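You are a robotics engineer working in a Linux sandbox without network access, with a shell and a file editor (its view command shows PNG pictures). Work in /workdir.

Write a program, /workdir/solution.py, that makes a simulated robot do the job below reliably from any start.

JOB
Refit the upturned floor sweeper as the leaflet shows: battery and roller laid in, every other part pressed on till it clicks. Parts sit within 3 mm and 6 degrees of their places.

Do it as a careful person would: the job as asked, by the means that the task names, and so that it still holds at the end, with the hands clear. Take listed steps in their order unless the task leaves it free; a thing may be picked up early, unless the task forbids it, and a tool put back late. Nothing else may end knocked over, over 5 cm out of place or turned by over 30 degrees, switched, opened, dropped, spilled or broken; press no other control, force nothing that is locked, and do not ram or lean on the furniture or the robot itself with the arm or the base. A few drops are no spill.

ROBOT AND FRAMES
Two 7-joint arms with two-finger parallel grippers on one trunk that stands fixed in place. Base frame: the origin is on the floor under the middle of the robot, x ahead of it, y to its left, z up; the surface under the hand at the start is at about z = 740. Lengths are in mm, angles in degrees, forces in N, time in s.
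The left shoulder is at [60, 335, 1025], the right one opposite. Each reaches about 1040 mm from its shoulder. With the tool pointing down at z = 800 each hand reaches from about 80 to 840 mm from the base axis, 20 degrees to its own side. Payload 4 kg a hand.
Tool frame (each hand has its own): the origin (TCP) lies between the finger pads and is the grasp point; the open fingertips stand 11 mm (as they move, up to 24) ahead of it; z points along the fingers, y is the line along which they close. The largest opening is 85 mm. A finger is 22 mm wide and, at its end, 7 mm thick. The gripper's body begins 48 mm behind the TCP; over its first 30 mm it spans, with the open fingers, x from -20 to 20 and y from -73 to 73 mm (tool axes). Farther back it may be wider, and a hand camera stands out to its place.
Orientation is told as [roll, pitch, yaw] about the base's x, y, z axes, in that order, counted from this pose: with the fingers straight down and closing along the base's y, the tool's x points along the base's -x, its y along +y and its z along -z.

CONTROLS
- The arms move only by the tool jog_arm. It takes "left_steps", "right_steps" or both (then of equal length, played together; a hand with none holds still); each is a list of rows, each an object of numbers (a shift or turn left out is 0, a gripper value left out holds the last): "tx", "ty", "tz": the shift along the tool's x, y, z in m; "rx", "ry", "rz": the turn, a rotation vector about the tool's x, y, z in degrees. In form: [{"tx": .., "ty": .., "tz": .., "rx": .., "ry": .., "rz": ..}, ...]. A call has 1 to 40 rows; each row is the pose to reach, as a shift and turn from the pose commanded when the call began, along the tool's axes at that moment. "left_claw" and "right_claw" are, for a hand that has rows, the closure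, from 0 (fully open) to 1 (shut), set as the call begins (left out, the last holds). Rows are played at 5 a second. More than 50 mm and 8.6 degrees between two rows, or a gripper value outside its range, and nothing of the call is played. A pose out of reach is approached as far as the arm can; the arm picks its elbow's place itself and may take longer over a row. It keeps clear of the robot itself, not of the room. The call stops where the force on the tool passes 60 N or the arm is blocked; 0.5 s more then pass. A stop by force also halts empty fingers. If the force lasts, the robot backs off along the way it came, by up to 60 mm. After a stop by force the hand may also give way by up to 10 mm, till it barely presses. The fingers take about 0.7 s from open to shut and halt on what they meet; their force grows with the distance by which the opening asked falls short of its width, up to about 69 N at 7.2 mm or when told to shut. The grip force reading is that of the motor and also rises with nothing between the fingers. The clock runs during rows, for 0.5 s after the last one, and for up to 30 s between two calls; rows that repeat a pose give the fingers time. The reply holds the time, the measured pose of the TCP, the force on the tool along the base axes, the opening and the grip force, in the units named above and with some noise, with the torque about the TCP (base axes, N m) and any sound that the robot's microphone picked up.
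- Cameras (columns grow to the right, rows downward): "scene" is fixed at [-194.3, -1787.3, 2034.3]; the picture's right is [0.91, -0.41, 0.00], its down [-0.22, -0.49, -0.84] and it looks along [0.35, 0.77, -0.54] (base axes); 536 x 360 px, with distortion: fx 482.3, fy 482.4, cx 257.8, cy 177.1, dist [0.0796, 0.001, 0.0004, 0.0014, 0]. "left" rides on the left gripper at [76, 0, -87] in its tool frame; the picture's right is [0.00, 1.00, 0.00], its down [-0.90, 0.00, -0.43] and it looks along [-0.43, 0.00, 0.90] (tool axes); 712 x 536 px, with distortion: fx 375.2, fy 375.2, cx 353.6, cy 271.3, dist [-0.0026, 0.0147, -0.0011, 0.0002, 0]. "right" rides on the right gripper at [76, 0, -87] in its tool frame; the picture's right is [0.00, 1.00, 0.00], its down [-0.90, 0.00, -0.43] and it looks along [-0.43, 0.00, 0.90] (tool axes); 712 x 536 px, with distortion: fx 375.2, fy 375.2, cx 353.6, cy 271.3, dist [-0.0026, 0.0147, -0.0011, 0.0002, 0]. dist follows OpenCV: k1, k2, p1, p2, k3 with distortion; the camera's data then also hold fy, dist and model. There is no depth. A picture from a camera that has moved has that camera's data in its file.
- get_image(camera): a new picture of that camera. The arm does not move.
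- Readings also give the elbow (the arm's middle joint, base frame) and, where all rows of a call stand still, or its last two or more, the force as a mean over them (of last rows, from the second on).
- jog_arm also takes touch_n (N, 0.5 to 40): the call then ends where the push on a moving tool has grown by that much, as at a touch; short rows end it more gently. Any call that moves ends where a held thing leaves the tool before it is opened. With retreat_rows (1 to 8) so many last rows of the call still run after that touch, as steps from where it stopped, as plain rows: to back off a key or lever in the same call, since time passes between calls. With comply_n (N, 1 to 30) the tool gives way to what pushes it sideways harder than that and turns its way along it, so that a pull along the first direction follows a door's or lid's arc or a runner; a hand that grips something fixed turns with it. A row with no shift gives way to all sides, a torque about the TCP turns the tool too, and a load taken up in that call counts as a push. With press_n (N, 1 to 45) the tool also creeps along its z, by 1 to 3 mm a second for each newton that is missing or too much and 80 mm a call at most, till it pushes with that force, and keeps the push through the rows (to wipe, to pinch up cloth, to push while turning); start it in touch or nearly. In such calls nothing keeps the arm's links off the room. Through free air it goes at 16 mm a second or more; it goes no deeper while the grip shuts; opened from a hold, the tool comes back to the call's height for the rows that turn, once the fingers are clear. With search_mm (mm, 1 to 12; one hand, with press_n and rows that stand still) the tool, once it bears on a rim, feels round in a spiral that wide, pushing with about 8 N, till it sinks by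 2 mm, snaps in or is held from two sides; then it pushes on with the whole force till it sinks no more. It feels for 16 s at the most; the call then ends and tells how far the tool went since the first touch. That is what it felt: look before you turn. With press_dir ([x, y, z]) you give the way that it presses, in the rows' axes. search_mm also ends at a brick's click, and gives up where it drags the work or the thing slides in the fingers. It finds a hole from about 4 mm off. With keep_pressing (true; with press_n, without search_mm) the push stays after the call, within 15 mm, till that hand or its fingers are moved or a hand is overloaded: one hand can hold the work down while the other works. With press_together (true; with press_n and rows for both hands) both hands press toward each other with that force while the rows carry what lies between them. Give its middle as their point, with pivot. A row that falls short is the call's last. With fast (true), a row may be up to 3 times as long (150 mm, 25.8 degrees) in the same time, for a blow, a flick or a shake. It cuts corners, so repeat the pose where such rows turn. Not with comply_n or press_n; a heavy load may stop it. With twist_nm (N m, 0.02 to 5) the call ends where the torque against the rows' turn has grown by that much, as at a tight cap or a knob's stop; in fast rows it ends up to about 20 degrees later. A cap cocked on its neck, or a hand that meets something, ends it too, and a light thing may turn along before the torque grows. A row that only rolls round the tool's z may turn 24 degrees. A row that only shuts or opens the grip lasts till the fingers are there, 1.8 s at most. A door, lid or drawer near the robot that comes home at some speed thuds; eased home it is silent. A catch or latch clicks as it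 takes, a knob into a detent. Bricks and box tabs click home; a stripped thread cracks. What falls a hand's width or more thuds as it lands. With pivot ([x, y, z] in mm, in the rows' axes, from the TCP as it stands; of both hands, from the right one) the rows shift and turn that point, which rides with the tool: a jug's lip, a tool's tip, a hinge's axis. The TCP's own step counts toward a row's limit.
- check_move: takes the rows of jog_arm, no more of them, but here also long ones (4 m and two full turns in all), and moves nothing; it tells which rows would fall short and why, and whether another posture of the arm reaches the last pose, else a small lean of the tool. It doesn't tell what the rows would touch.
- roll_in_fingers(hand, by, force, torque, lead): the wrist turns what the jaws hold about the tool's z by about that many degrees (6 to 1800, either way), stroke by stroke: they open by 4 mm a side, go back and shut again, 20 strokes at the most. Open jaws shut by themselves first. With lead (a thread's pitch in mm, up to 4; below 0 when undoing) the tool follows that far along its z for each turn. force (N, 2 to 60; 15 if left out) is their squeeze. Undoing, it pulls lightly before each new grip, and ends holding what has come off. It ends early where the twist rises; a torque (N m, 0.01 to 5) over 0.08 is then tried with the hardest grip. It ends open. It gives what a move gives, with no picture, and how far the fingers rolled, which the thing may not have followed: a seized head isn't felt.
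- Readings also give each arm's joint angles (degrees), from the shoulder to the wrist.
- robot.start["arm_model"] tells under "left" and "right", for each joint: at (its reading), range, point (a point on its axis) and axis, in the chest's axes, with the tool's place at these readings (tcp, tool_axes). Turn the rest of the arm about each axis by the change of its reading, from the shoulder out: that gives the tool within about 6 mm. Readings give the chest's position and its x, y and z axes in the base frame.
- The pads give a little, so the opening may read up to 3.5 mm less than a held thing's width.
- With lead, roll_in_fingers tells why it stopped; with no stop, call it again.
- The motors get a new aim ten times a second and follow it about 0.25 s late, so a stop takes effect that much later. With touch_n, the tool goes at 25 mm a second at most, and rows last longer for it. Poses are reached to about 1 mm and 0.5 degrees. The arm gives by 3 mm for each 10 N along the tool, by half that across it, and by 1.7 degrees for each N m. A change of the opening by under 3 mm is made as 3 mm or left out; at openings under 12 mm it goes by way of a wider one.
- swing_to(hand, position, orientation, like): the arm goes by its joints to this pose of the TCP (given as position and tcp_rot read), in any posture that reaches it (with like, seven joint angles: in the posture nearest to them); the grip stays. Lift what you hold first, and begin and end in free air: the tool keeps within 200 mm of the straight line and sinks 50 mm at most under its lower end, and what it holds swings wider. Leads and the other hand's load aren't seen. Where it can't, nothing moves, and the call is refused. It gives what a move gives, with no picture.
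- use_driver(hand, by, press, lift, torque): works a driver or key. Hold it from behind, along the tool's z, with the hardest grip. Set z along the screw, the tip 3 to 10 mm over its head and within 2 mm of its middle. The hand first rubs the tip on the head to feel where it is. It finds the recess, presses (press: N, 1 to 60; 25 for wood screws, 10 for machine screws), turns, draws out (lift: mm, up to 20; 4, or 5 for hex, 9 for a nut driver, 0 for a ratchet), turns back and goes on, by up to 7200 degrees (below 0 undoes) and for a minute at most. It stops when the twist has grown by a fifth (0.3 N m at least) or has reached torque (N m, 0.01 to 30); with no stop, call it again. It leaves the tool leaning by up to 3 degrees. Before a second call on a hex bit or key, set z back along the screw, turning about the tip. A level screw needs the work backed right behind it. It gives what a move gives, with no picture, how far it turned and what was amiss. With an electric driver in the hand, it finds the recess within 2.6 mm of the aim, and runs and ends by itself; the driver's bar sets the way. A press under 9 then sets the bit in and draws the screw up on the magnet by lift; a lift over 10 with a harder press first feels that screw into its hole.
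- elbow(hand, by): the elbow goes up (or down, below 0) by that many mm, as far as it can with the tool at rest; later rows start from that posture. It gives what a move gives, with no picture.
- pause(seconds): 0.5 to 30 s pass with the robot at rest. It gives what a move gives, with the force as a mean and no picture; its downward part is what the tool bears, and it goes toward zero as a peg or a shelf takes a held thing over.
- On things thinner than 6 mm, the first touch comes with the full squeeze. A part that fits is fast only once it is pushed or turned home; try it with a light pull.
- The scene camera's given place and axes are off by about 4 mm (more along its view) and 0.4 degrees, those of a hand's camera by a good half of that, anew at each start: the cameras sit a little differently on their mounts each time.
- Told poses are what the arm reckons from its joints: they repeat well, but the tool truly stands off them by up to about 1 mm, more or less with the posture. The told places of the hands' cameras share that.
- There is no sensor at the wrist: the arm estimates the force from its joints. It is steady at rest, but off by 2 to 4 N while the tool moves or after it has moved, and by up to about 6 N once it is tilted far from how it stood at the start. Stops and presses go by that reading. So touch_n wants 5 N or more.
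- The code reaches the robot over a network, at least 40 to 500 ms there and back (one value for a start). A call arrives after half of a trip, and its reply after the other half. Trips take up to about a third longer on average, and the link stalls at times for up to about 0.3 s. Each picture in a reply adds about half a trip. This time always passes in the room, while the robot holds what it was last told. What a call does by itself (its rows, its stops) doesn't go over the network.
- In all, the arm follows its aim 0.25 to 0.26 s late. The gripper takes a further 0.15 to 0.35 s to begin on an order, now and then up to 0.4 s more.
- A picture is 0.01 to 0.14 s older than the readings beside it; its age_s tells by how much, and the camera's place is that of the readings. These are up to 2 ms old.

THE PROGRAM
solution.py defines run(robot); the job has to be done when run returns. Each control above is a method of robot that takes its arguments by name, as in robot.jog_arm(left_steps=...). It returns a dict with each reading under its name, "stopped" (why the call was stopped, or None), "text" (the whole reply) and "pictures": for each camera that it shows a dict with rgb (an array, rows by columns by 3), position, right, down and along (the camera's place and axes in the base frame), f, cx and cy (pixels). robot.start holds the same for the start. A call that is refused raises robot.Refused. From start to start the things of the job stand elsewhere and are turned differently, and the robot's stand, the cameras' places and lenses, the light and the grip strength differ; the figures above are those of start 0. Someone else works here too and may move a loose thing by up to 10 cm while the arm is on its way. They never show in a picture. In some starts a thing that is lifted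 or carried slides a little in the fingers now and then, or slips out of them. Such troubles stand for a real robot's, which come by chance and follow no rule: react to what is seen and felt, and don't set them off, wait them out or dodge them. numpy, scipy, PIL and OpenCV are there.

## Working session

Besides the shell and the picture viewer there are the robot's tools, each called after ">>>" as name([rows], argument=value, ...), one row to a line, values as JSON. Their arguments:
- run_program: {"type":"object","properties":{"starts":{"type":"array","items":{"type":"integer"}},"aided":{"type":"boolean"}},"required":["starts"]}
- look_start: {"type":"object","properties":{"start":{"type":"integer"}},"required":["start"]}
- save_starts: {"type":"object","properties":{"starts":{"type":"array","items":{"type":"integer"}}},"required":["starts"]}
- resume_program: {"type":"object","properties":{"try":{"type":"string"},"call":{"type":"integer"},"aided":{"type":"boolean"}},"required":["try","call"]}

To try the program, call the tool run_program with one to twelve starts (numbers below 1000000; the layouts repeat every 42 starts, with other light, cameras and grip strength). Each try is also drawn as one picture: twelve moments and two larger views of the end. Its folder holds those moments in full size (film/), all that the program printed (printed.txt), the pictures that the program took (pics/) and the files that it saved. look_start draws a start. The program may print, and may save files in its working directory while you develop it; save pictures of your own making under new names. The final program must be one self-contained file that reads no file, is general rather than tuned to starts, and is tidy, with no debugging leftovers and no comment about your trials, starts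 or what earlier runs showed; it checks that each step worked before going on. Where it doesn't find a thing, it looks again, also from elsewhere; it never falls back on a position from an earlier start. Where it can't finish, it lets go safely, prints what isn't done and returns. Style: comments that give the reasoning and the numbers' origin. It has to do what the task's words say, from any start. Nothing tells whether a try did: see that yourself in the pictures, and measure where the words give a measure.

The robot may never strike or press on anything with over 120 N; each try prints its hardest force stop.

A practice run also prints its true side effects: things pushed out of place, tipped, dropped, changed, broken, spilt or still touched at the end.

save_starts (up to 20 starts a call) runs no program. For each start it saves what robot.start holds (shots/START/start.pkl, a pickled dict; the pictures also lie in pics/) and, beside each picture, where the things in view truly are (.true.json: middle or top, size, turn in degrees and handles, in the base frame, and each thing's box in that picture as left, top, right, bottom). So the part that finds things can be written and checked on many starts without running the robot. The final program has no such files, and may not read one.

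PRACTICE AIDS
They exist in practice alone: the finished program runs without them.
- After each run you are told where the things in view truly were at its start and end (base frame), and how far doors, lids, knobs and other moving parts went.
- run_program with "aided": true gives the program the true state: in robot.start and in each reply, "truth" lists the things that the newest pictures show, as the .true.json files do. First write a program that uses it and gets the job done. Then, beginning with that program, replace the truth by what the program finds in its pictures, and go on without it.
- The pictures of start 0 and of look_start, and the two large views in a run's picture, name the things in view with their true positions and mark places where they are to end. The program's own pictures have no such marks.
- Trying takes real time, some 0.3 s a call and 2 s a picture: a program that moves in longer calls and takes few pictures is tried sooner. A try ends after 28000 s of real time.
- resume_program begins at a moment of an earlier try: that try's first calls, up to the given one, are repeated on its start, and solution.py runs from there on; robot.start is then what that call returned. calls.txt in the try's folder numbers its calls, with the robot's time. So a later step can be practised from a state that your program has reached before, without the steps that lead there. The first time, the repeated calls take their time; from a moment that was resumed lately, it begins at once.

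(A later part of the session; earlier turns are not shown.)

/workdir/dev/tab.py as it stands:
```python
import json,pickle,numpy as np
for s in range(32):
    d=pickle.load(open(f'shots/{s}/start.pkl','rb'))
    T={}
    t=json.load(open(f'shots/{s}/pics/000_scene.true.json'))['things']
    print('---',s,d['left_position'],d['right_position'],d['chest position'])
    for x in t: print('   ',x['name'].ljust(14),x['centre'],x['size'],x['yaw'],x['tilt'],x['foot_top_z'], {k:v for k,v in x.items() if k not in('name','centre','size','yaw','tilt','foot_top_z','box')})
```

View /workdir/tmp/m0.png

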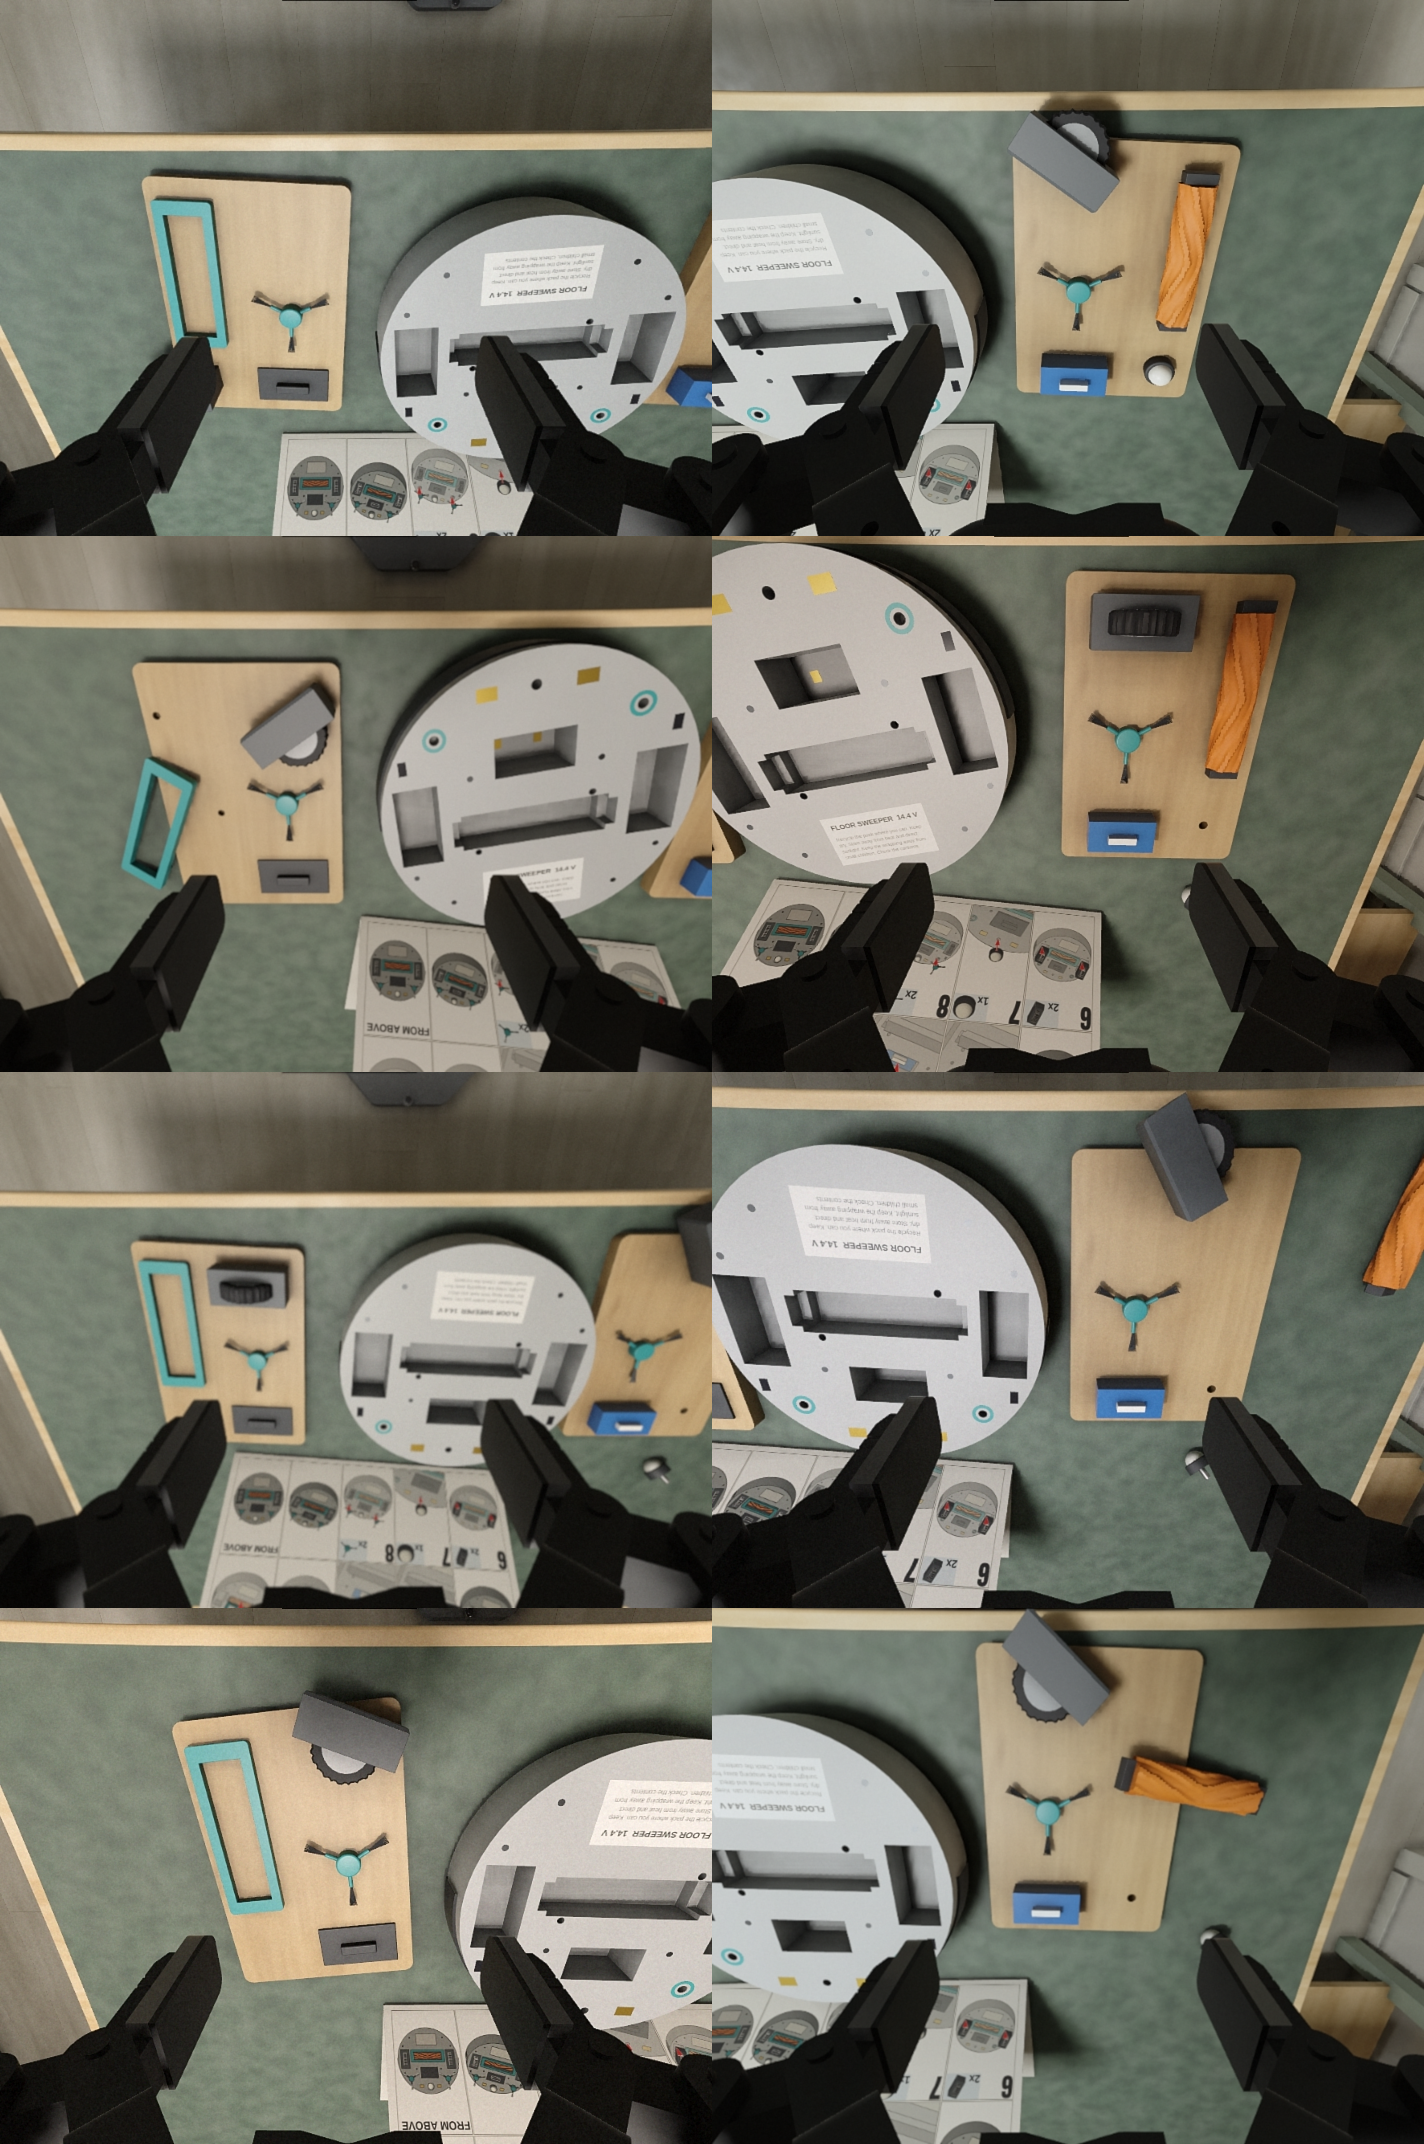

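```bash
cd /workdir; cat > dev/tab2.py <<'E'
import json,pickle,numpy as np
A={}
for s in range(32):
    t={}
    for c in('scene','left','right'):
        for x in json.load(open(f'shots/{s}/pics/000_{c}.true.json'))['things']:
            t[(x['name'],tuple(x['centre']))]=x
    for x in t.values(): A.setdefault(x['name'],[]).append((s,x))
for n in ['floor sweeper','sweeper leaflet','brush roller','roller guard','drive unit','ball castor']:
    print(n)
    print('; '.join(f"{s}:{[int(v) for v in x['centre']]} y{int(x['yaw'])} t{x['tilt']}" for s,x in A[n]))
for n in ['battery pack','battery cover','side brush','roller board','guard board']:
    c=np.array([x['centre']+[x['yaw'],x['tilt']] for s,x in A[n]])
    print(n,len(c),c.min(0),c.max(0))
print(A.keys())
E
python3 dev/tab2.py
```

```text
floor sweeper
0:[649, -70, 775] y-86 t0; 1:[517, 21, 775] y100 t0; 2:[584, -14, 775] y-93 t0; 3:[572, -23, 775] y-92 t0; 4:[513, 3, 775] y-92 t0; 5:[614, 9, 775] y-90 t0; 6:[499, 25, 775] y177 t0; 7:[610, -34, 775] y-91 t0; 8:[607, 109, 775] y-94 t0; 9:[641, 8, 775] y-87 t0; 10:[535, 56, 775] y-89 t0; 11:[604, -53, 775] y-90 t0; 12:[522, 12, 775] y-94 t0; 13:[535, -15, 775] y-90 t0; 14:[593, 102, 775] y-88 t0; 15:[508, 10, 775] y-90 t0; 16:[563, 20, 775] y-87 t0; 17:[573, -80, 775] y-92 t0; 18:[615, -85, 775] y-90 t0; 19:[540, -40, 775] y-95 t0; 20:[542, 13, 775] y-89 t0; 21:[585, -39, 775] y-84 t0; 22:[543, 110, 775] y-90 t0; 23:[509, 80, 775] y-91 t0; 24:[579, 15, 775] y-91 t0; 25:[535, -30, 775] y-90 t0; 26:[552, 48, 775] y-92 t0; 27:[546, -17, 775] y-88 t0; 28:[569, -26, 775] y-88 t0; 29:[664, -29, 775] y94 t0; 30:[573, 18, 775] y-89 t0; 31:[576, -39, 775] y-91 t0
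sweeper leaflet
1:[831, 50, 873] y-97 t0; 4:[844, 27, 873] y-97 t0; 10:[842, 138, 873] y-101 t0; 12:[834, -11, 873] y-87 t0; 15:[815, -2, 873] y-84 t0; 17:[850, -14, 873] y-92 t0; 20:[835, 116, 873] y-86 t0; 22:[841, 215, 873] y-97 t0; 23:[809, 8, 873] y-92 t0; 25:[842, 18, 873] y-81 t0; 26:[847, -18, 873] y-89 t0; 27:[846, -49, 873] y-88 t0; 28:[846, -40, 873] y-93 t0
brush roller
0:[581, 279, 775] y-3 t0; 1:[479, 383, 775] y-1 t0; 2:[488, 480, 757] y174 t30; 3:[487, 361, 774] y-103 t15; 4:[615, 546, 757] y141 t180; 5:[551, 453, 757] y179 t150; 6:[419, 380, 775] y76 t0; 7:[617, 362, 775] y174 t0; 8:[557, 456, 775] y172 t0; 9:[575, 416, 775] y-177 t0; 10:[488, 460, 775] y40 t0; 11:[524, 331, 775] y2 t0; 12:[531, 422, 773] y-56 t16; 13:[363, 466, 757] y-142 t30; 14:[508, 594, 757] y-171 t120; 15:[466, 416, 773] y113 t15; 16:[562, 422, 772] y58 t14; 17:[539, 276, 775] y-7 t0; 18:[481, 270, 775] y-116 t0; 19:[519, 330, 775] y-137 t0; 20:[450, 518, 757] y178 t30; 21:[525, 307, 775] y2 t0; 22:[523, 465, 775] y1 t0; 23:[532, 440, 775] y-43 t0; 24:[512, 361, 775] y3 t0; 25:[476, 375, 772] y-90 t13; 26:[451, 468, 774] y-118 t17; 27:[544, 377, 772] y-84 t13; 28:[400, 365, 773] y-74 t15; 29:[868, 348, 757] y-88 t90; 30:[555, 554, 757] y-5 t60; 31:[481, 301, 775] y-1 t0
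roller guard
0:[582, -416, 759] y-3 t0; 1:[564, -385, 756] y-27 t13; 2:[547, -374, 759] y-3 t0; 3:[514, -383, 759] y6 t0; 4:[478, -341, 759] y-2 t0; 5:[555, -329, 759] y0 t0; 6:[498, -321, 759] y-2 t0; 7:[540, -425, 759] y137 t13; 8:[526, -237, 759] y-3 t0; 9:[613, -337, 759] y2 t0; 10:[399, -329, 755] y94 t13; 11:[534, -431, 756] y-17 t17; 12:[445, -383, 754] y-39 t16; 13:[492, -386, 759] y4 t0; 14:[543, -280, 757] y152 t14; 15:[550, -378, 758] y160 t16; 16:[504, -340, 759] y-2 t0; 17:[563, -426, 759] y-1 t0; 18:[553, -442, 759] y2 t0; 19:[416, -416, 759] y-74 t0; 20:[502, -331, 759] y-2 t0; 21:[536, -391, 759] y2 t0; 22:[512, -235, 759] y0 t0; 23:[541, -326, 757] y-18 t16; 24:[546, -318, 759] y1 t0; 25:[486, -376, 759] y1 t0; 26:[483, -291, 759] y0 t0; 27:[494, -386, 759] y3 t0; 28:[497, -393, 759] y2 t0; 29:[575, -377, 759] y-6 t0; 30:[633, -385, 755] y-22 t14; 31:[487, -391, 759] y-1 t0
drive unit
0:[482, 174, 779] y-161 t90; 0:[706, -453, 779] y-110 t90; 1:[417, 287, 788] y-1 t0; 1:[450, -211, 779] y-30 t90; 2:[439, 261, 779] y139 t90; 2:[487, -268, 788] y-3 t0; 3:[399, 223, 779] y80 t90; 3:[431, -279, 779] y-88 t90; 4:[389, 299, 779] y149 t90; 4:[415, -238, 779] y127 t90; 5:[473, 283, 779] y93 t90; 5:[466, -231, 779] y115 t90; 6:[405, 236, 779] y173 t90; 6:[417, -246, 779] y163 t90; 7:[519, 264, 779] y102 t90; 7:[490, -290, 779] y-176 t90; 8:[429, 345, 779] y123 t90; 8:[662, -257, 779] y-62 t90; 9:[514, 341, 779] y87 t90; 9:[744, -331, 779] y-135 t90; 10:[392, 300, 779] y144 t90; 10:[426, -181, 788] y-2 t0; 11:[469, 223, 779] y-64 t90; 11:[702, -394, 779] y-48 t90; 12:[416, 275, 788] y2 t0; 12:[663, -365, 779] y-54 t90; 13:[374, 258, 779] y147 t90; 13:[644, -387, 779] y-59 t90; 14:[451, 324, 779] y-129 t90; 14:[464, -131, 779] y-25 t90; 15:[423, 291, 779] y-95 t90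; 15:[419, -243, 779] y80 t90; 16:[395, 284, 779] y-145 t90; 16:[443, -236, 788] y-2 t0; 17:[445, 198, 779] y139 t90; 17:[473, -333, 779] y-154 t90; 18:[462, 121, 779] y-90 t90; 18:[462, -331, 779] y-138 t90; 19:[408, 210, 779] y-88 t90; 19:[633, -410, 779] y-40 t90; 20:[391, 314, 779] y-149 t90; 20:[441, -226, 788] y-2 t0; 21:[438, 191, 779] y-118 t90; 21:[438, -304, 779] y122 t90; 22:[390, 321, 779] y-131 t90; 22:[415, -153, 779] y171 t90; 23:[401, 303, 779] y-21 t90; 23:[421, -184, 788] y3 t0; 24:[423, 265, 779] y163 t90; 24:[480, -217, 788] y1 t0; 25:[397, 177, 779] y-148 t90; 25:[432, -293, 779] y104 t90; 26:[394, 296, 779] y-120 t90; 26:[396, -194, 779] y-141 t90; 27:[375, 378, 774] y92 t74; 27:[424, -288, 788] y3 t0; 28:[390, 204, 779] y-113 t90; 28:[410, -275, 779] y-128 t90; 29:[625, 336, 779] y73 t90; 29:[525, -286, 779] y163 t90; 30:[465, 257, 779] y-101 t90; 30:[486, -319, 779] y45 t90; 31:[420, 205, 788] y-1 t0; 31:[438, -284, 779] y169 t90
ball castor
0:[726, 272, 763] y-93 t0; 1:[731, 389, 757] y102 t136; 2:[796, 326, 757] y74 t136; 3:[681, 421, 757] y-107 t136; 4:[636, 371, 763] y-96 t0; 5:[671, 363, 763] y-88 t0; 6:[630, 372, 763] y-90 t0; 7:[736, 360, 762] y38 t5; 8:[675, 455, 763] y-94 t0; 9:[744, 352, 763] y-100 t0; 10:[606, 439, 763] y-87 t0; 11:[669, 337, 763] y-88 t0; 12:[617, 380, 763] y-88 t0; 13:[586, 423, 757] y101 t136; 14:[668, 483, 763] y-87 t0; 15:[714, 415, 757] y-77 t136; 16:[639, 361, 763] y-97 t0; 17:[687, 311, 755] y95 t45; 18:[797, 268, 757] y119 t136; 19:[619, 305, 763] y-89 t0; 20:[683, 366, 755] y21 t45; 21:[744, 413, 757] y-7 t136; 22:[687, 514, 759] y-118 t0; 23:[672, 526, 757] y110 t136; 24:[667, 480, 757] y137 t136; 25:[597, 433, 757] y126 t136; 26:[613, 434, 763] y-87 t0; 27:[606, 330, 763] y-88 t0; 28:[550, 431, 757] y-76 t136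; 29:[730, 322, 763] y-90 t0; 30:[698, 358, 763] y-101 t0; 31:[496, 354, 755] y-173 t45
battery pack 32 [ 613.  161.  776. -101.    0.] [733. 389. 776. -85.   0.]
battery cover 32 [ 623. -335.  749.  -96.    0.] [ 751. -130.  761.  173.    0.]
side brush 64 [ 520. -338.  759. -101.    0.] [660. 382. 759. -84.   0.]
roller board 32 [ 508.  208.  749. -101.    0.] [635. 417. 749. -85.   0.]
guard board 32 [ 520. -378.  749.  -96.    0.] [ 651. -170.  749.  -84.    0.]
dict_keys(['floor sweeper', 'battery pack', 'brush roller', 'battery cover', 'roller guard', 'drive unit', 'side brush', 'ball castor', 'roller board', 'guard board', 'sweeper leaflet'])
```

View /workdir/tmp/m1.png

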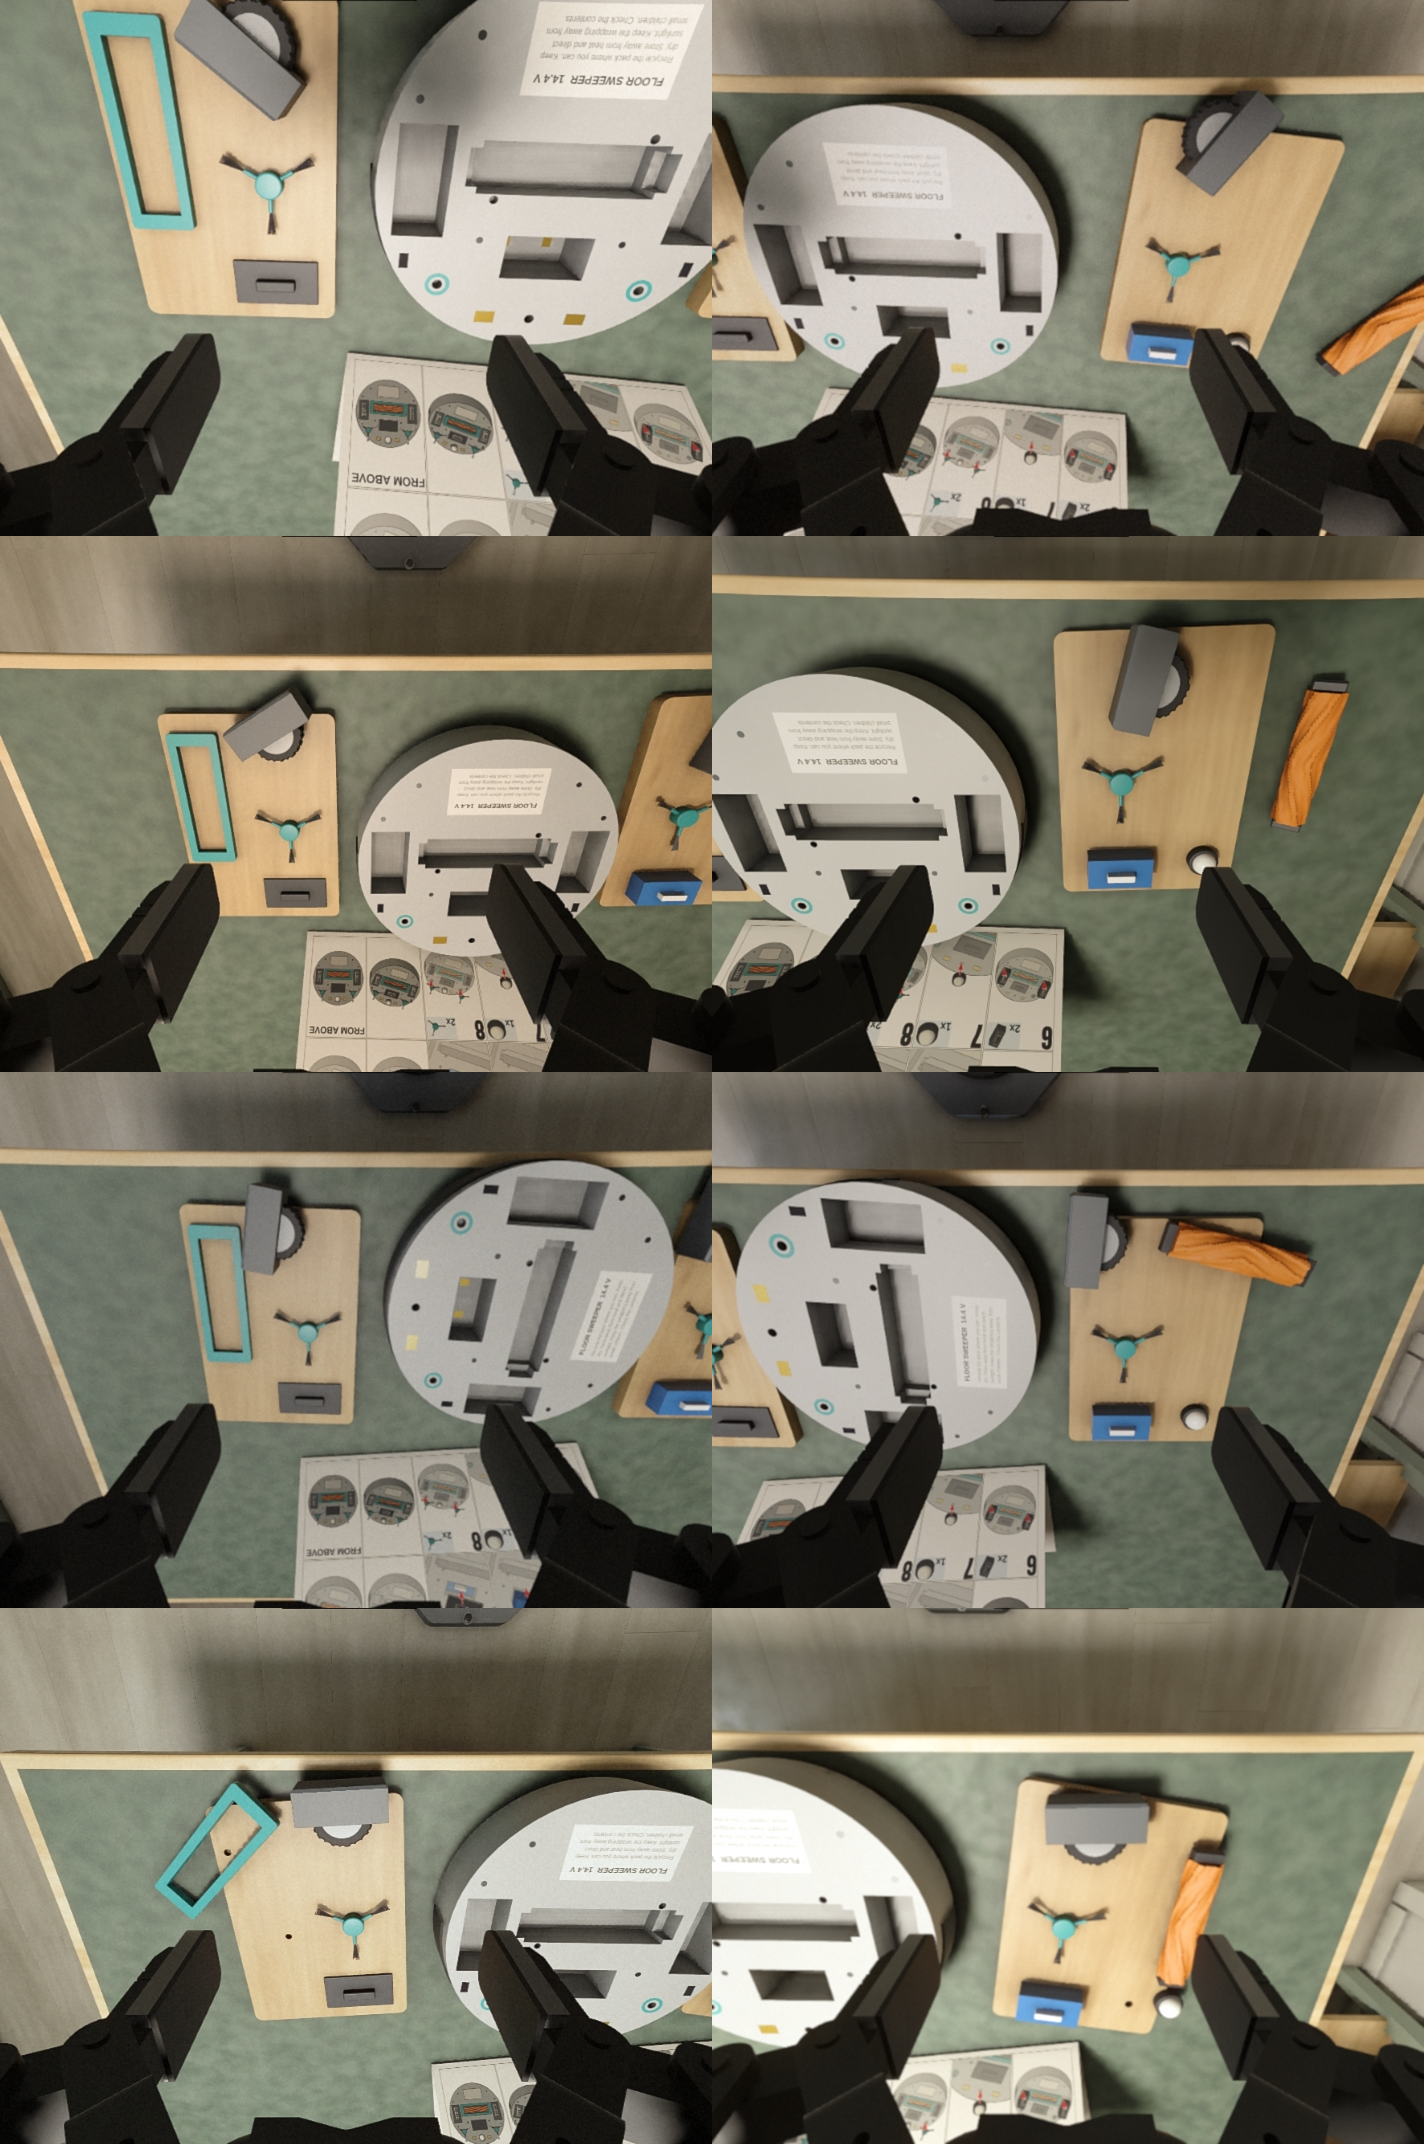

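```bash
cd /workdir; python3 dev/tab.py | grep -E "^---|battery cover|battery pack" | awk '{printf "%s ", $0; if (NR%3==0) print ""}' | sed 's/\[86.0, 50.0, 19.0\]//; s/\[72.0, 38.0, 36.0\]//; s/  */ /g; s/\.0//g' | cut -c1-220
```

```text
--- 0 [516.5, 169.1, 1007.8] [482.2, -251.3, 1032.2] [-0.3, 0, 1024.9] battery pack [724, 175, 776] -93 0 [758, 794] {} battery cover [729, -322, 761] -93 0 [752, 771] {} 
--- 1 [496.7, 221.5, 1048.1] [432.6, -156.1, 1056.6] [0, -0.1, 1024.9] battery pack [625, 283, 776] -91 0 [758, 794] {} battery cover [632, -230, 761] -90 0 [752, 771] {} 
--- 2 [520.1, 158, 1037.6] [434.7, -148.2, 1110.6] [0.1, 0.1, 1024.8] battery pack [683, 225, 776] -90 0 [758, 794] {} battery cover [694, -279, 761] -93 0 [752, 771] {} 
--- 3 [488.6, 238.2, 1051] [469.6, -273.3, 1023.1] [-0, 0.3, 1025] battery pack [616, 217, 776] -92 0 [758, 794] {} battery cover [644, -267, 761] -84 0 [752, 771] {} 
--- 4 [430.2, 162, 1053.4] [518, -163.5, 1021.7] [-0.1, -0.1, 1024.7] battery pack [628, 274, 776] -96 0 [758, 794] {} battery cover [623, -243, 761] -92 0 [752, 771] {} 
--- 5 [503.5, 204.3, 1045.3] [435.8, -146.8, 1097.3] [-0.1, -0, 1024.6] battery pack [677, 266, 776] -88 0 [758, 794] {} battery cover [697, -227, 761] -90 0 [752, 771] {} 
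--- 6 [409.5, 209.7, 1079.6] [430, -164.8, 1108] [-0.1, 0.1, 1024.8] battery pack [633, 275, 776] -90 0 [758, 794] {} battery cover [643, -223, 761] -92 0 [752, 771] {} 
--- 7 [489.1, 237.6, 1013.2] [465.9, -279.8, 1041.2] [-0, -0.2, 1024.8] battery pack [730, 218, 776] -100 0 [758, 794] {} battery cover [724, -271, 761] -86 0 [752, 771] {} 
--- 8 [531.3, 439.5, 1052.4] [451, -89.3, 1103.9] [0, 0.1, 1024.9] battery pack [671, 358, 776] -94 0 [758, 794] {} battery cover [673, -143, 761] -93 0 [752, 771] {} 
--- 9 [494.9, 224.2, 1006.5] [503.8, -204.2, 1037.4] [-0.1, 0.1, 1024.7] battery pack [730, 255, 776] -100 0 [758, 794] {} battery cover [751, -230, 761] -88 0 [752, 771] {} 
--- 10 [556.2, 372, 1018] [432.8, -155.1, 1055.6] [0.1, 0, 1024.9] battery pack [615, 342, 776] -87 0 [758, 794] {} battery cover [633, -187, 761] -92 0 [752, 771] {} 
--- 11 [510.6, 186.4, 1007.8] [413.3, -201.7, 1078.4] [0.1, 0, 1024.9] battery pack [676, 241, 776] -88 0 [758, 794] {} battery cover [682, -280, 761] -90 0 [752, 771] {} 
--- 12 [500.9, 211.8, 1033.6] [438.2, -140.4, 1061.6] [-0, 0.1, 1024.8] battery pack [623, 283, 776] -88 0 [758, 794] {} battery cover [646, -244, 761] -94 0 [752, 771] {} 
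--- 13 [436.2, 144.5, 1092.3] [495.4, -223.3, 1042.7] [-0.2, -0.1, 1024.8] battery pack [621, 228, 776] -91 0 [758, 794] {} battery cover [627, -275, 761] -86 0 [752, 771] {} 
--- 14 [453.7, 377.2, 1029.2] [452.8, -80.2, 1034.7] [0.1, -0.1, 1024.5] battery pack [675, 386, 776] -87 0 [758, 794] {} battery cover [682, -130, 761] -90 0 [752, 771] {} 
--- 15 [499.2, 215.5, 1048.4] [500.1, -211.7, 1045.2] [-0.2, 0.1, 1024.9] battery pack [633, 275, 776] -90 0 [758, 794] {} battery cover [625, -229, 761] -88 0 [752, 771] {} 
--- 16 [488.6, 236.3, 1046.9] [425.8, -175.2, 1082.5] [-0, -0.1, 1024.7] battery pack [630, 264, 776] -97 0 [758, 794] {} battery cover [649, -243, 761] -92 0 [752, 771] {} 
--- 17 [525, 139.5, 1026] [466, -278.8, 1044] [-0.1, -0, 1024.9] battery pack [674, 161, 776] -97 0 [758, 794] {} battery cover [707, -326, 761] -91 0 [752, 771] {} 
--- 18 [449.9, 96.4, 1065] [473.2, -268.5, 1084.3] [-0, 0, 1024.8] battery pack [683, 175, 776] -90 0 [758, 794] {} battery cover [692, -335, 761] -88 0 [752, 771] {} 
--- 19 [444, 118, 1046.2] [495.5, -224.3, 1020.6] [0.1, -0, 1024.6] battery pack [623, 208, 776] -89 0 [758, 794] {} battery cover [629, -284, 761] -87 0 [752, 771] {} 
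--- 20 [496.9, 220.3, 1037.6] [509.7, -187.8, 1034.7] [0, -0.1, 1024.7] battery pack [623, 276, 776] -92 0 [758, 794] {} battery cover [736, -240, 749] 173 0 [740, 759] {} 
--- 21 [494.1, 225.7, 1056.7] [468.8, -275.3, 1046.9] [-0.1, 0, 1024.6] battery pack [677, 216, 776] -88 0 [758, 794] {} battery cover [744, -278, 749] 90 0 [740, 759] {} 
--- 22 [470, 273.1, 1042.8] [446.9, -108.6, 1079] [-0.1, 0, 1024.8] battery pack [625, 389, 776] -85 0 [758, 794] {} battery cover [654, -133, 761] -90 0 [752, 771] {} 
--- 23 [476.2, 264.1, 1082.8] [442.6, -124.8, 1056.2] [-0.1, -0.2, 1024.9] battery pack [617, 316, 776] -90 0 [758, 794] {} battery cover [628, -174, 761] -87 0 [752, 771] {} 
--- 24 [473.6, 266.2, 1019.3] [414.1, -199.7, 1080.8] [-0, -0.1, 1024.8] battery pack [665, 272, 776] -87 0 [758, 794] {} battery cover [687, -215, 761] -89 0 [752, 771] {} 
--- 25 [502.9, 205.8, 1032.6] [478, -258, 1032.9] [-0.2, -0.1, 1024.8] battery pack [633, 225, 776] -90 0 [758, 794] {} battery cover [627, -272, 761] -89 0 [752, 771] {} 
--- 26 [467.1, 278.1, 1016.8] [508.4, -191.7, 1022.3] [-0.1, -0, 1025] battery pack [621, 338, 776] -87 0 [758, 794] {} battery cover [625, -188, 761] -90 0 [752, 771] {} 
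--- 27 [412.6, 202.9, 1099.2] [490.2, -235, 1012.3] [-0.1, 0, 1024.8] battery pack [613, 233, 776] -88 0 [758, 794] {} battery cover [631, -278, 761] -87 0 [752, 771] {} 
--- 28 [442.5, 124.4, 1040.3] [497.3, -221.1, 1033] [0, -0.1, 1024.8] battery pack [631, 223, 776] -90 0 [758, 794] {} battery cover [635, -287, 761] -88 0 [752, 771] {} 
--- 29 [513.3, 178.1, 1044.7] [413.4, -202.3, 1109.4] [0, 0.1, 1024.8] battery pack [733, 225, 776] -90 0 [758, 794] {} battery cover [727, -290, 761] -96 0 [752, 771] {} 
--- 30 [481.2, 252.5, 1069.5] [504.5, -202.5, 1044.1] [0.1, -0.1, 1024.9] battery pack [683, 262, 776] -101 0 [758, 794] {} battery cover [682, -230, 761] -90 0 [752, 771] {} 
--- 31 [429.5, 165.3, 1098.1] [485, -245.8, 1014.9] [-0.1, 0, 1024.7] battery pack [628, 203, 776] -91 0 [758, 794] {} battery cover [632, -292, 761] -91 0 [752, 771] {} 
```

```bash
cd /workdir; cat > dev/lib0.py <<'E'
import numpy as np, cv2, pickle, time
from scipy.spatial.transform import Rotation as Rot
DOWN=np.diag([-1.,1,-1])
def rpy(r,p,y): return Rot.from_euler('xyz',[r,p,y],degrees=True).as_matrix()@DOWN
def torpy(R): return Rot.from_matrix(R@DOWN).as_euler('xyz',degrees=True)
class Bot:
    def __init__(s,robot):
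        s.r=robot; s.last=robot.start
        s.cmd={h:s.pose(h) for h in('left','right')}
        s.n=0
    def pose(s,h): return np.array(s.last[h+'_position'],float),rpy(*s.last[h+'_tcp_rot'])
    def rows(s,h,p,R,step=45,ang=8):
        p0,R0=s.cmd[h]
        d=R0.T@(np.array(p,float)-p0); w=Rot.from_matrix(R0.T@R).as_rotvec(degrees=True)
        n=int(max(1,np.ceil(np.linalg.norm(d)/step),np.ceil(np.linalg.norm(w)/ang)))
        return [dict(zip(('tx','ty','tz','rx','ry','rz'),[float(v) for v in np.r_[d*k/n/1000,w*k/n]])) for k in range(1,n+1)]
    def go(s,h,p,R,claw=None,step=45,ang=8,hold=0,**kw):
        rows=s.rows(h,p,R,step,ang); rows+=[rows[-1]]*hold
        a={h+'_steps':rows}
        if claw is not None: a[h+'_claw']=claw
        s.last=s.r.jog_arm(**a,**kw)
        s.cmd[h]=(np.array(p,float),R)
        if s.last['stopped'] or kw: s.cmd[h]=s.pose(h)
        e=np.linalg.norm(s.pose(h)[0]-p)
        if s.last['stopped'] or e>2: print('go',h,p,'stopped',s.last['stopped'],'err',e)
        return s.last
    def pic(s,c,name=None):
        s.last=s.r.get_image(camera=c)
        p=s.last['pictures'][c]
        if name: pickle.dump(s.last,open(name+'.pkl','wb'))
        return p
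E
cat > dev/x1.py <<'E'
def run(robot):
    b=Bot(robot)
    T={t['name']:t for t in robot.start['truth']} if isinstance(robot.start['truth'],list) else None
    print(robot.start['truth'])
    print([m for m in dir(robot) if not m.startswith('_')])
    r=b.go('right',[450,-350,1050],rpy(0,0,0))
    print(r['text']); print(r.keys(), r['pictures'].keys())
    for i,(p,o) in enumerate([([640,50,1080],(0,-50,0)),([700,150,1060],(0,-50,0)),([700,-50,1060],(0,-50,0)),([700,-50,960],(0,-50,0)),([700,50,960],(0,-50,0)),([700,150,960],(0,-50,0))]):
        b.go('left',p,rpy(*o),hold=1); b.pic('left',f'a{i}')
    print(b.last['text'])
E
cat dev/lib0.py dev/x1.py > solution.py
```

```text
(no output)
```

>>> run_program(starts=[1], aided=true)

```text
start 1: the program ran to its end; ended at 14 s after 13 calls; force stops 0; side effects: none; picture: runs/004_start1/film.png
truly, at the start (base frame, mm): floor sweeper middle [517.0, 21.0, 775.0], turned 100.0 degrees; battery pack middle [625.0, 283.0, 776.0], turned -91.0 degrees; brush roller middle [479.0, 383.0, 775.0], turned -1.0 degrees; battery cover middle [632.0, -230.0, 761.0], turned -90.0 degrees; roller guard middle [564.0, -385.0, 756.0], turned -27.0 degrees; drive unit middle [417.0, 287.0, 788.0], turned -1.0 degrees; side brush middle [532.0, 285.0, 759.0], turned -91.0 degrees; drive unit middle [450.0, -211.0, 779.0], turned -30.0 degrees; side brush middle [541.0, -230.0, 759.0], turned -90.0 degrees; ball castor middle [731.0, 389.0, 757.0], turned 102.0 degrees; roller board middle [522.0, 320.0, 749.0], turned -91.0 degrees; guard board middle [530.0, -270.0, 749.0], turned -90.0 degrees; sweeper leaflet middle [831.0, 50.0, 873.0], turned -97.0 degrees
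truly, at the end (base frame, mm): floor sweeper middle [517.0, 21.0, 775.0], turned 100.0 degrees; battery pack middle [625.0, 283.0, 776.0], turned -91.0 degrees; brush roller middle [479.0, 383.0, 775.0], turned -1.0 degrees; battery cover middle [632.0, -230.0, 761.0], turned -90.0 degrees; roller guard middle [564.0, -385.0, 756.0], turned -27.0 degrees; drive unit middle [417.0, 287.0, 788.0], turned -1.0 degrees; side brush middle [532.0, 285.0, 759.0], turned -91.0 degrees; drive unit middle [450.0, -211.0, 779.0], turned -30.0 degrees; side brush middle [541.0, -230.0, 759.0], turned -90.0 degrees; ball castor middle [731.0, 389.0, 757.0], turned 102.0 degrees; sweeper leaflet middle [831.0, 50.0, 873.0], turned -97.0 degrees; guard board middle [530.0, -270.0, 749.0], turned -90.0 degrees; roller board middle [522.0, 320.0, 749.0], turned -91.0 degrees
me': 'roller guard', 'centre': [564.0, -385.0, 756.0], 'size': [170.0, 57.0, 16.0], 'yaw': -27.0, 'tilt': 13, 'foot_top_z': [733.0, 779.0]}, {'name': 'drive unit', 'centre': [417.0, 287.0, 788.0], 'size': [42.0, 86.0, 61.0], 'yaw': -1.0, 'tilt': 0, 'foot_top_z': [758.0, 819.0]}, {'name': 'side brush', 'centre': [532.0, 285.0, 759.0], 'size': [82.0, 71.0, 23.0], 'yaw': -91.0, 'tilt': 0, 'foot_top_z': [748.0, 771.0]}, {'name': 'drive unit', 'centre': [450.0, -211.0, 779.0], 'size': [42.0, 86.0, 61.0], 'yaw': -30.0, 'tilt': 90, 'foot_top_z': [758.0, 800.0]}, {'name': 'side brush', 'centre': [541.0, -230.0, 759.0], 'size': [82.0, 71.0, 23.0], 'yaw': -90.0, 'tilt': 0, 'foot_top_z': [748.0, 771.0]}, {'name': 'ball castor', 'centre': [731.0, 389.0, 757.0], 'size': [34.0, 34.0, 38.0], 'yaw': 102.0, 'tilt': 136, 'foot_top_z': [728.0, 786.0]}, {'name': 'roller board', 'centre': [522.0, 320.0, 749.0], 'size': [200.0, 290.0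, 18.0], 'yaw': -91.0, 'tilt': 0, 'foot_top_z': [740.0, 758.0]}, {'name': 'guard board', 'centre': [530.0, -270.0, 749.0], 'size': [200.0, 290.0, 18.0], 'yaw': -90.0, 'tilt': 0, 'foot_top_z': [740.0, 758.0]}, {'name': 'sweeper leaflet', 'centre': [831.0, 50.0, 873.0], 'size': [420.0, 193.0, 265.0], 'yaw': -97.0, 'tilt': 0, 'foot_top_z': [740.0, 1005.0]}]
['Refused', 'start']
time: 1.7
left_position: [496.7, 221.6, 1048.1]
left_tcp_rot: [0.0, -0.1, 0.1]
left_contact_force: [0.0, 0.5, -0.4]
left_moment: [-0.06, 0.02, 0.01]
left_width: 85.1
left_finger_force: 0.0
left_joint angles: [-24.0, 33.1, -65.8, 80.5, 30.0, 85.2, 139.4]
left_elbow: [261.8, 429.8, 1379.9]
right_position: [449.7, -350.0, 1050.2]
right_tcp_rot: [0.3, 0.0, 0.1]
right_contact_force: [0.2, 1.3, -0.4]
right_moment: [-0.01, 0.13, 0.0]
right_width: 85.1
right_finger_force: 0.1
right_joint angles: [-32.9, 15.4, -38.4, 91.5, 9.5, 76.5, 173.4]
right_elbow: [147.0, -393.8, 1431.8]
right joints allow a turn about the tool's z of: [360.0, -50.0]
chest position: [0.0, -0.1, 1024.9]
chest axes: [[1.0, -0.0001, 0.0], [0.0001, 1.0, 0.0], [0.0, 0.0, 1.0]]
dict_keys(['stopped', 'text', 'time', 'left_position', 'left_tcp_rot', 'left_contact_force', 'left_moment', 'left_width', 'left_finger_force', 'left_joint angles', 'left_elbow', 'right_position', 'right_tcp_rot', 'right_contact_force', 'right_moment', 'right_width', 'right_finger_force', 'right_joint angles', 'right_elbow', "right joints allow a turn about the tool's z of", 'chest position', 'chest axes', 'truth', 'pictures']) dict_keys([])
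taken
```

```bash
cd /workdir; ls -R runs/004_start1 | head -60; cat runs/004_start1/calls.txt | cut -c1-200; python3 - <<'E'
import pickle,numpy as np,cv2,glob
f=sorted(glob.glob('/workdir/runs/004_start1/**/a?.pkl',recursive=True)); print(f)
im=[pickle.load(open(x,'rb'))['pictures']['left']['rgb'][::-1,::-1,::-1] for x in f]
cv2.imwrite('/workdir/tmp/a.png',np.vstack([np.hstack(im[i:i+2]) for i in (0,2,4)]))
E
```

```text
runs/004_start1:
a0.pkl
a1.pkl
a2.pkl
a3.pkl
a4.pkl
a5.pkl
calls.txt
film
film.png
pics
printed.txt
solution.py

runs/004_start1/film:
00_0s.png
01_0s.png
02_6s.png
03_6s.png
04_6s.png
05_6s.png
06_12s.png
07_12s.png
08_12s.png
09_12s.png
10_14s.png
11_14s.png

runs/004_start1/pics:
000_left.json
000_left.png
000_right.json
000_right.png
000_scene.json
000_scene.png
003_left.json
003_left.png
006_left.json
006_left.png
008_left.json
008_left.png
010_left.json
010_left.png
013_left.json
013_left.png
015_left.json
015_left.png
1 1.7 s jog_arm
2 4.0 s jog_arm
3 4.2 s get_image
4 5.9 s jog_arm
5 6.1 s get_image
6 8.3 s jog_arm
7 8.6 s get_image
8 10.2 s jog_arm
9 10.4 s get_image
10 12.0 s jog_arm
11 12.2 s get_image
12 13.8 s jog_arm
13 14.1 s get_image
['/workdir/runs/004_start1/a0.pkl', '/workdir/runs/004_start1/a1.pkl', '/workdir/runs/004_start1/a2.pkl', '/workdir/runs/004_start1/a3.pkl', '/workdir/runs/004_start1/a4.pkl', '/workdir/runs/004_start1/a5.pkl']
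```

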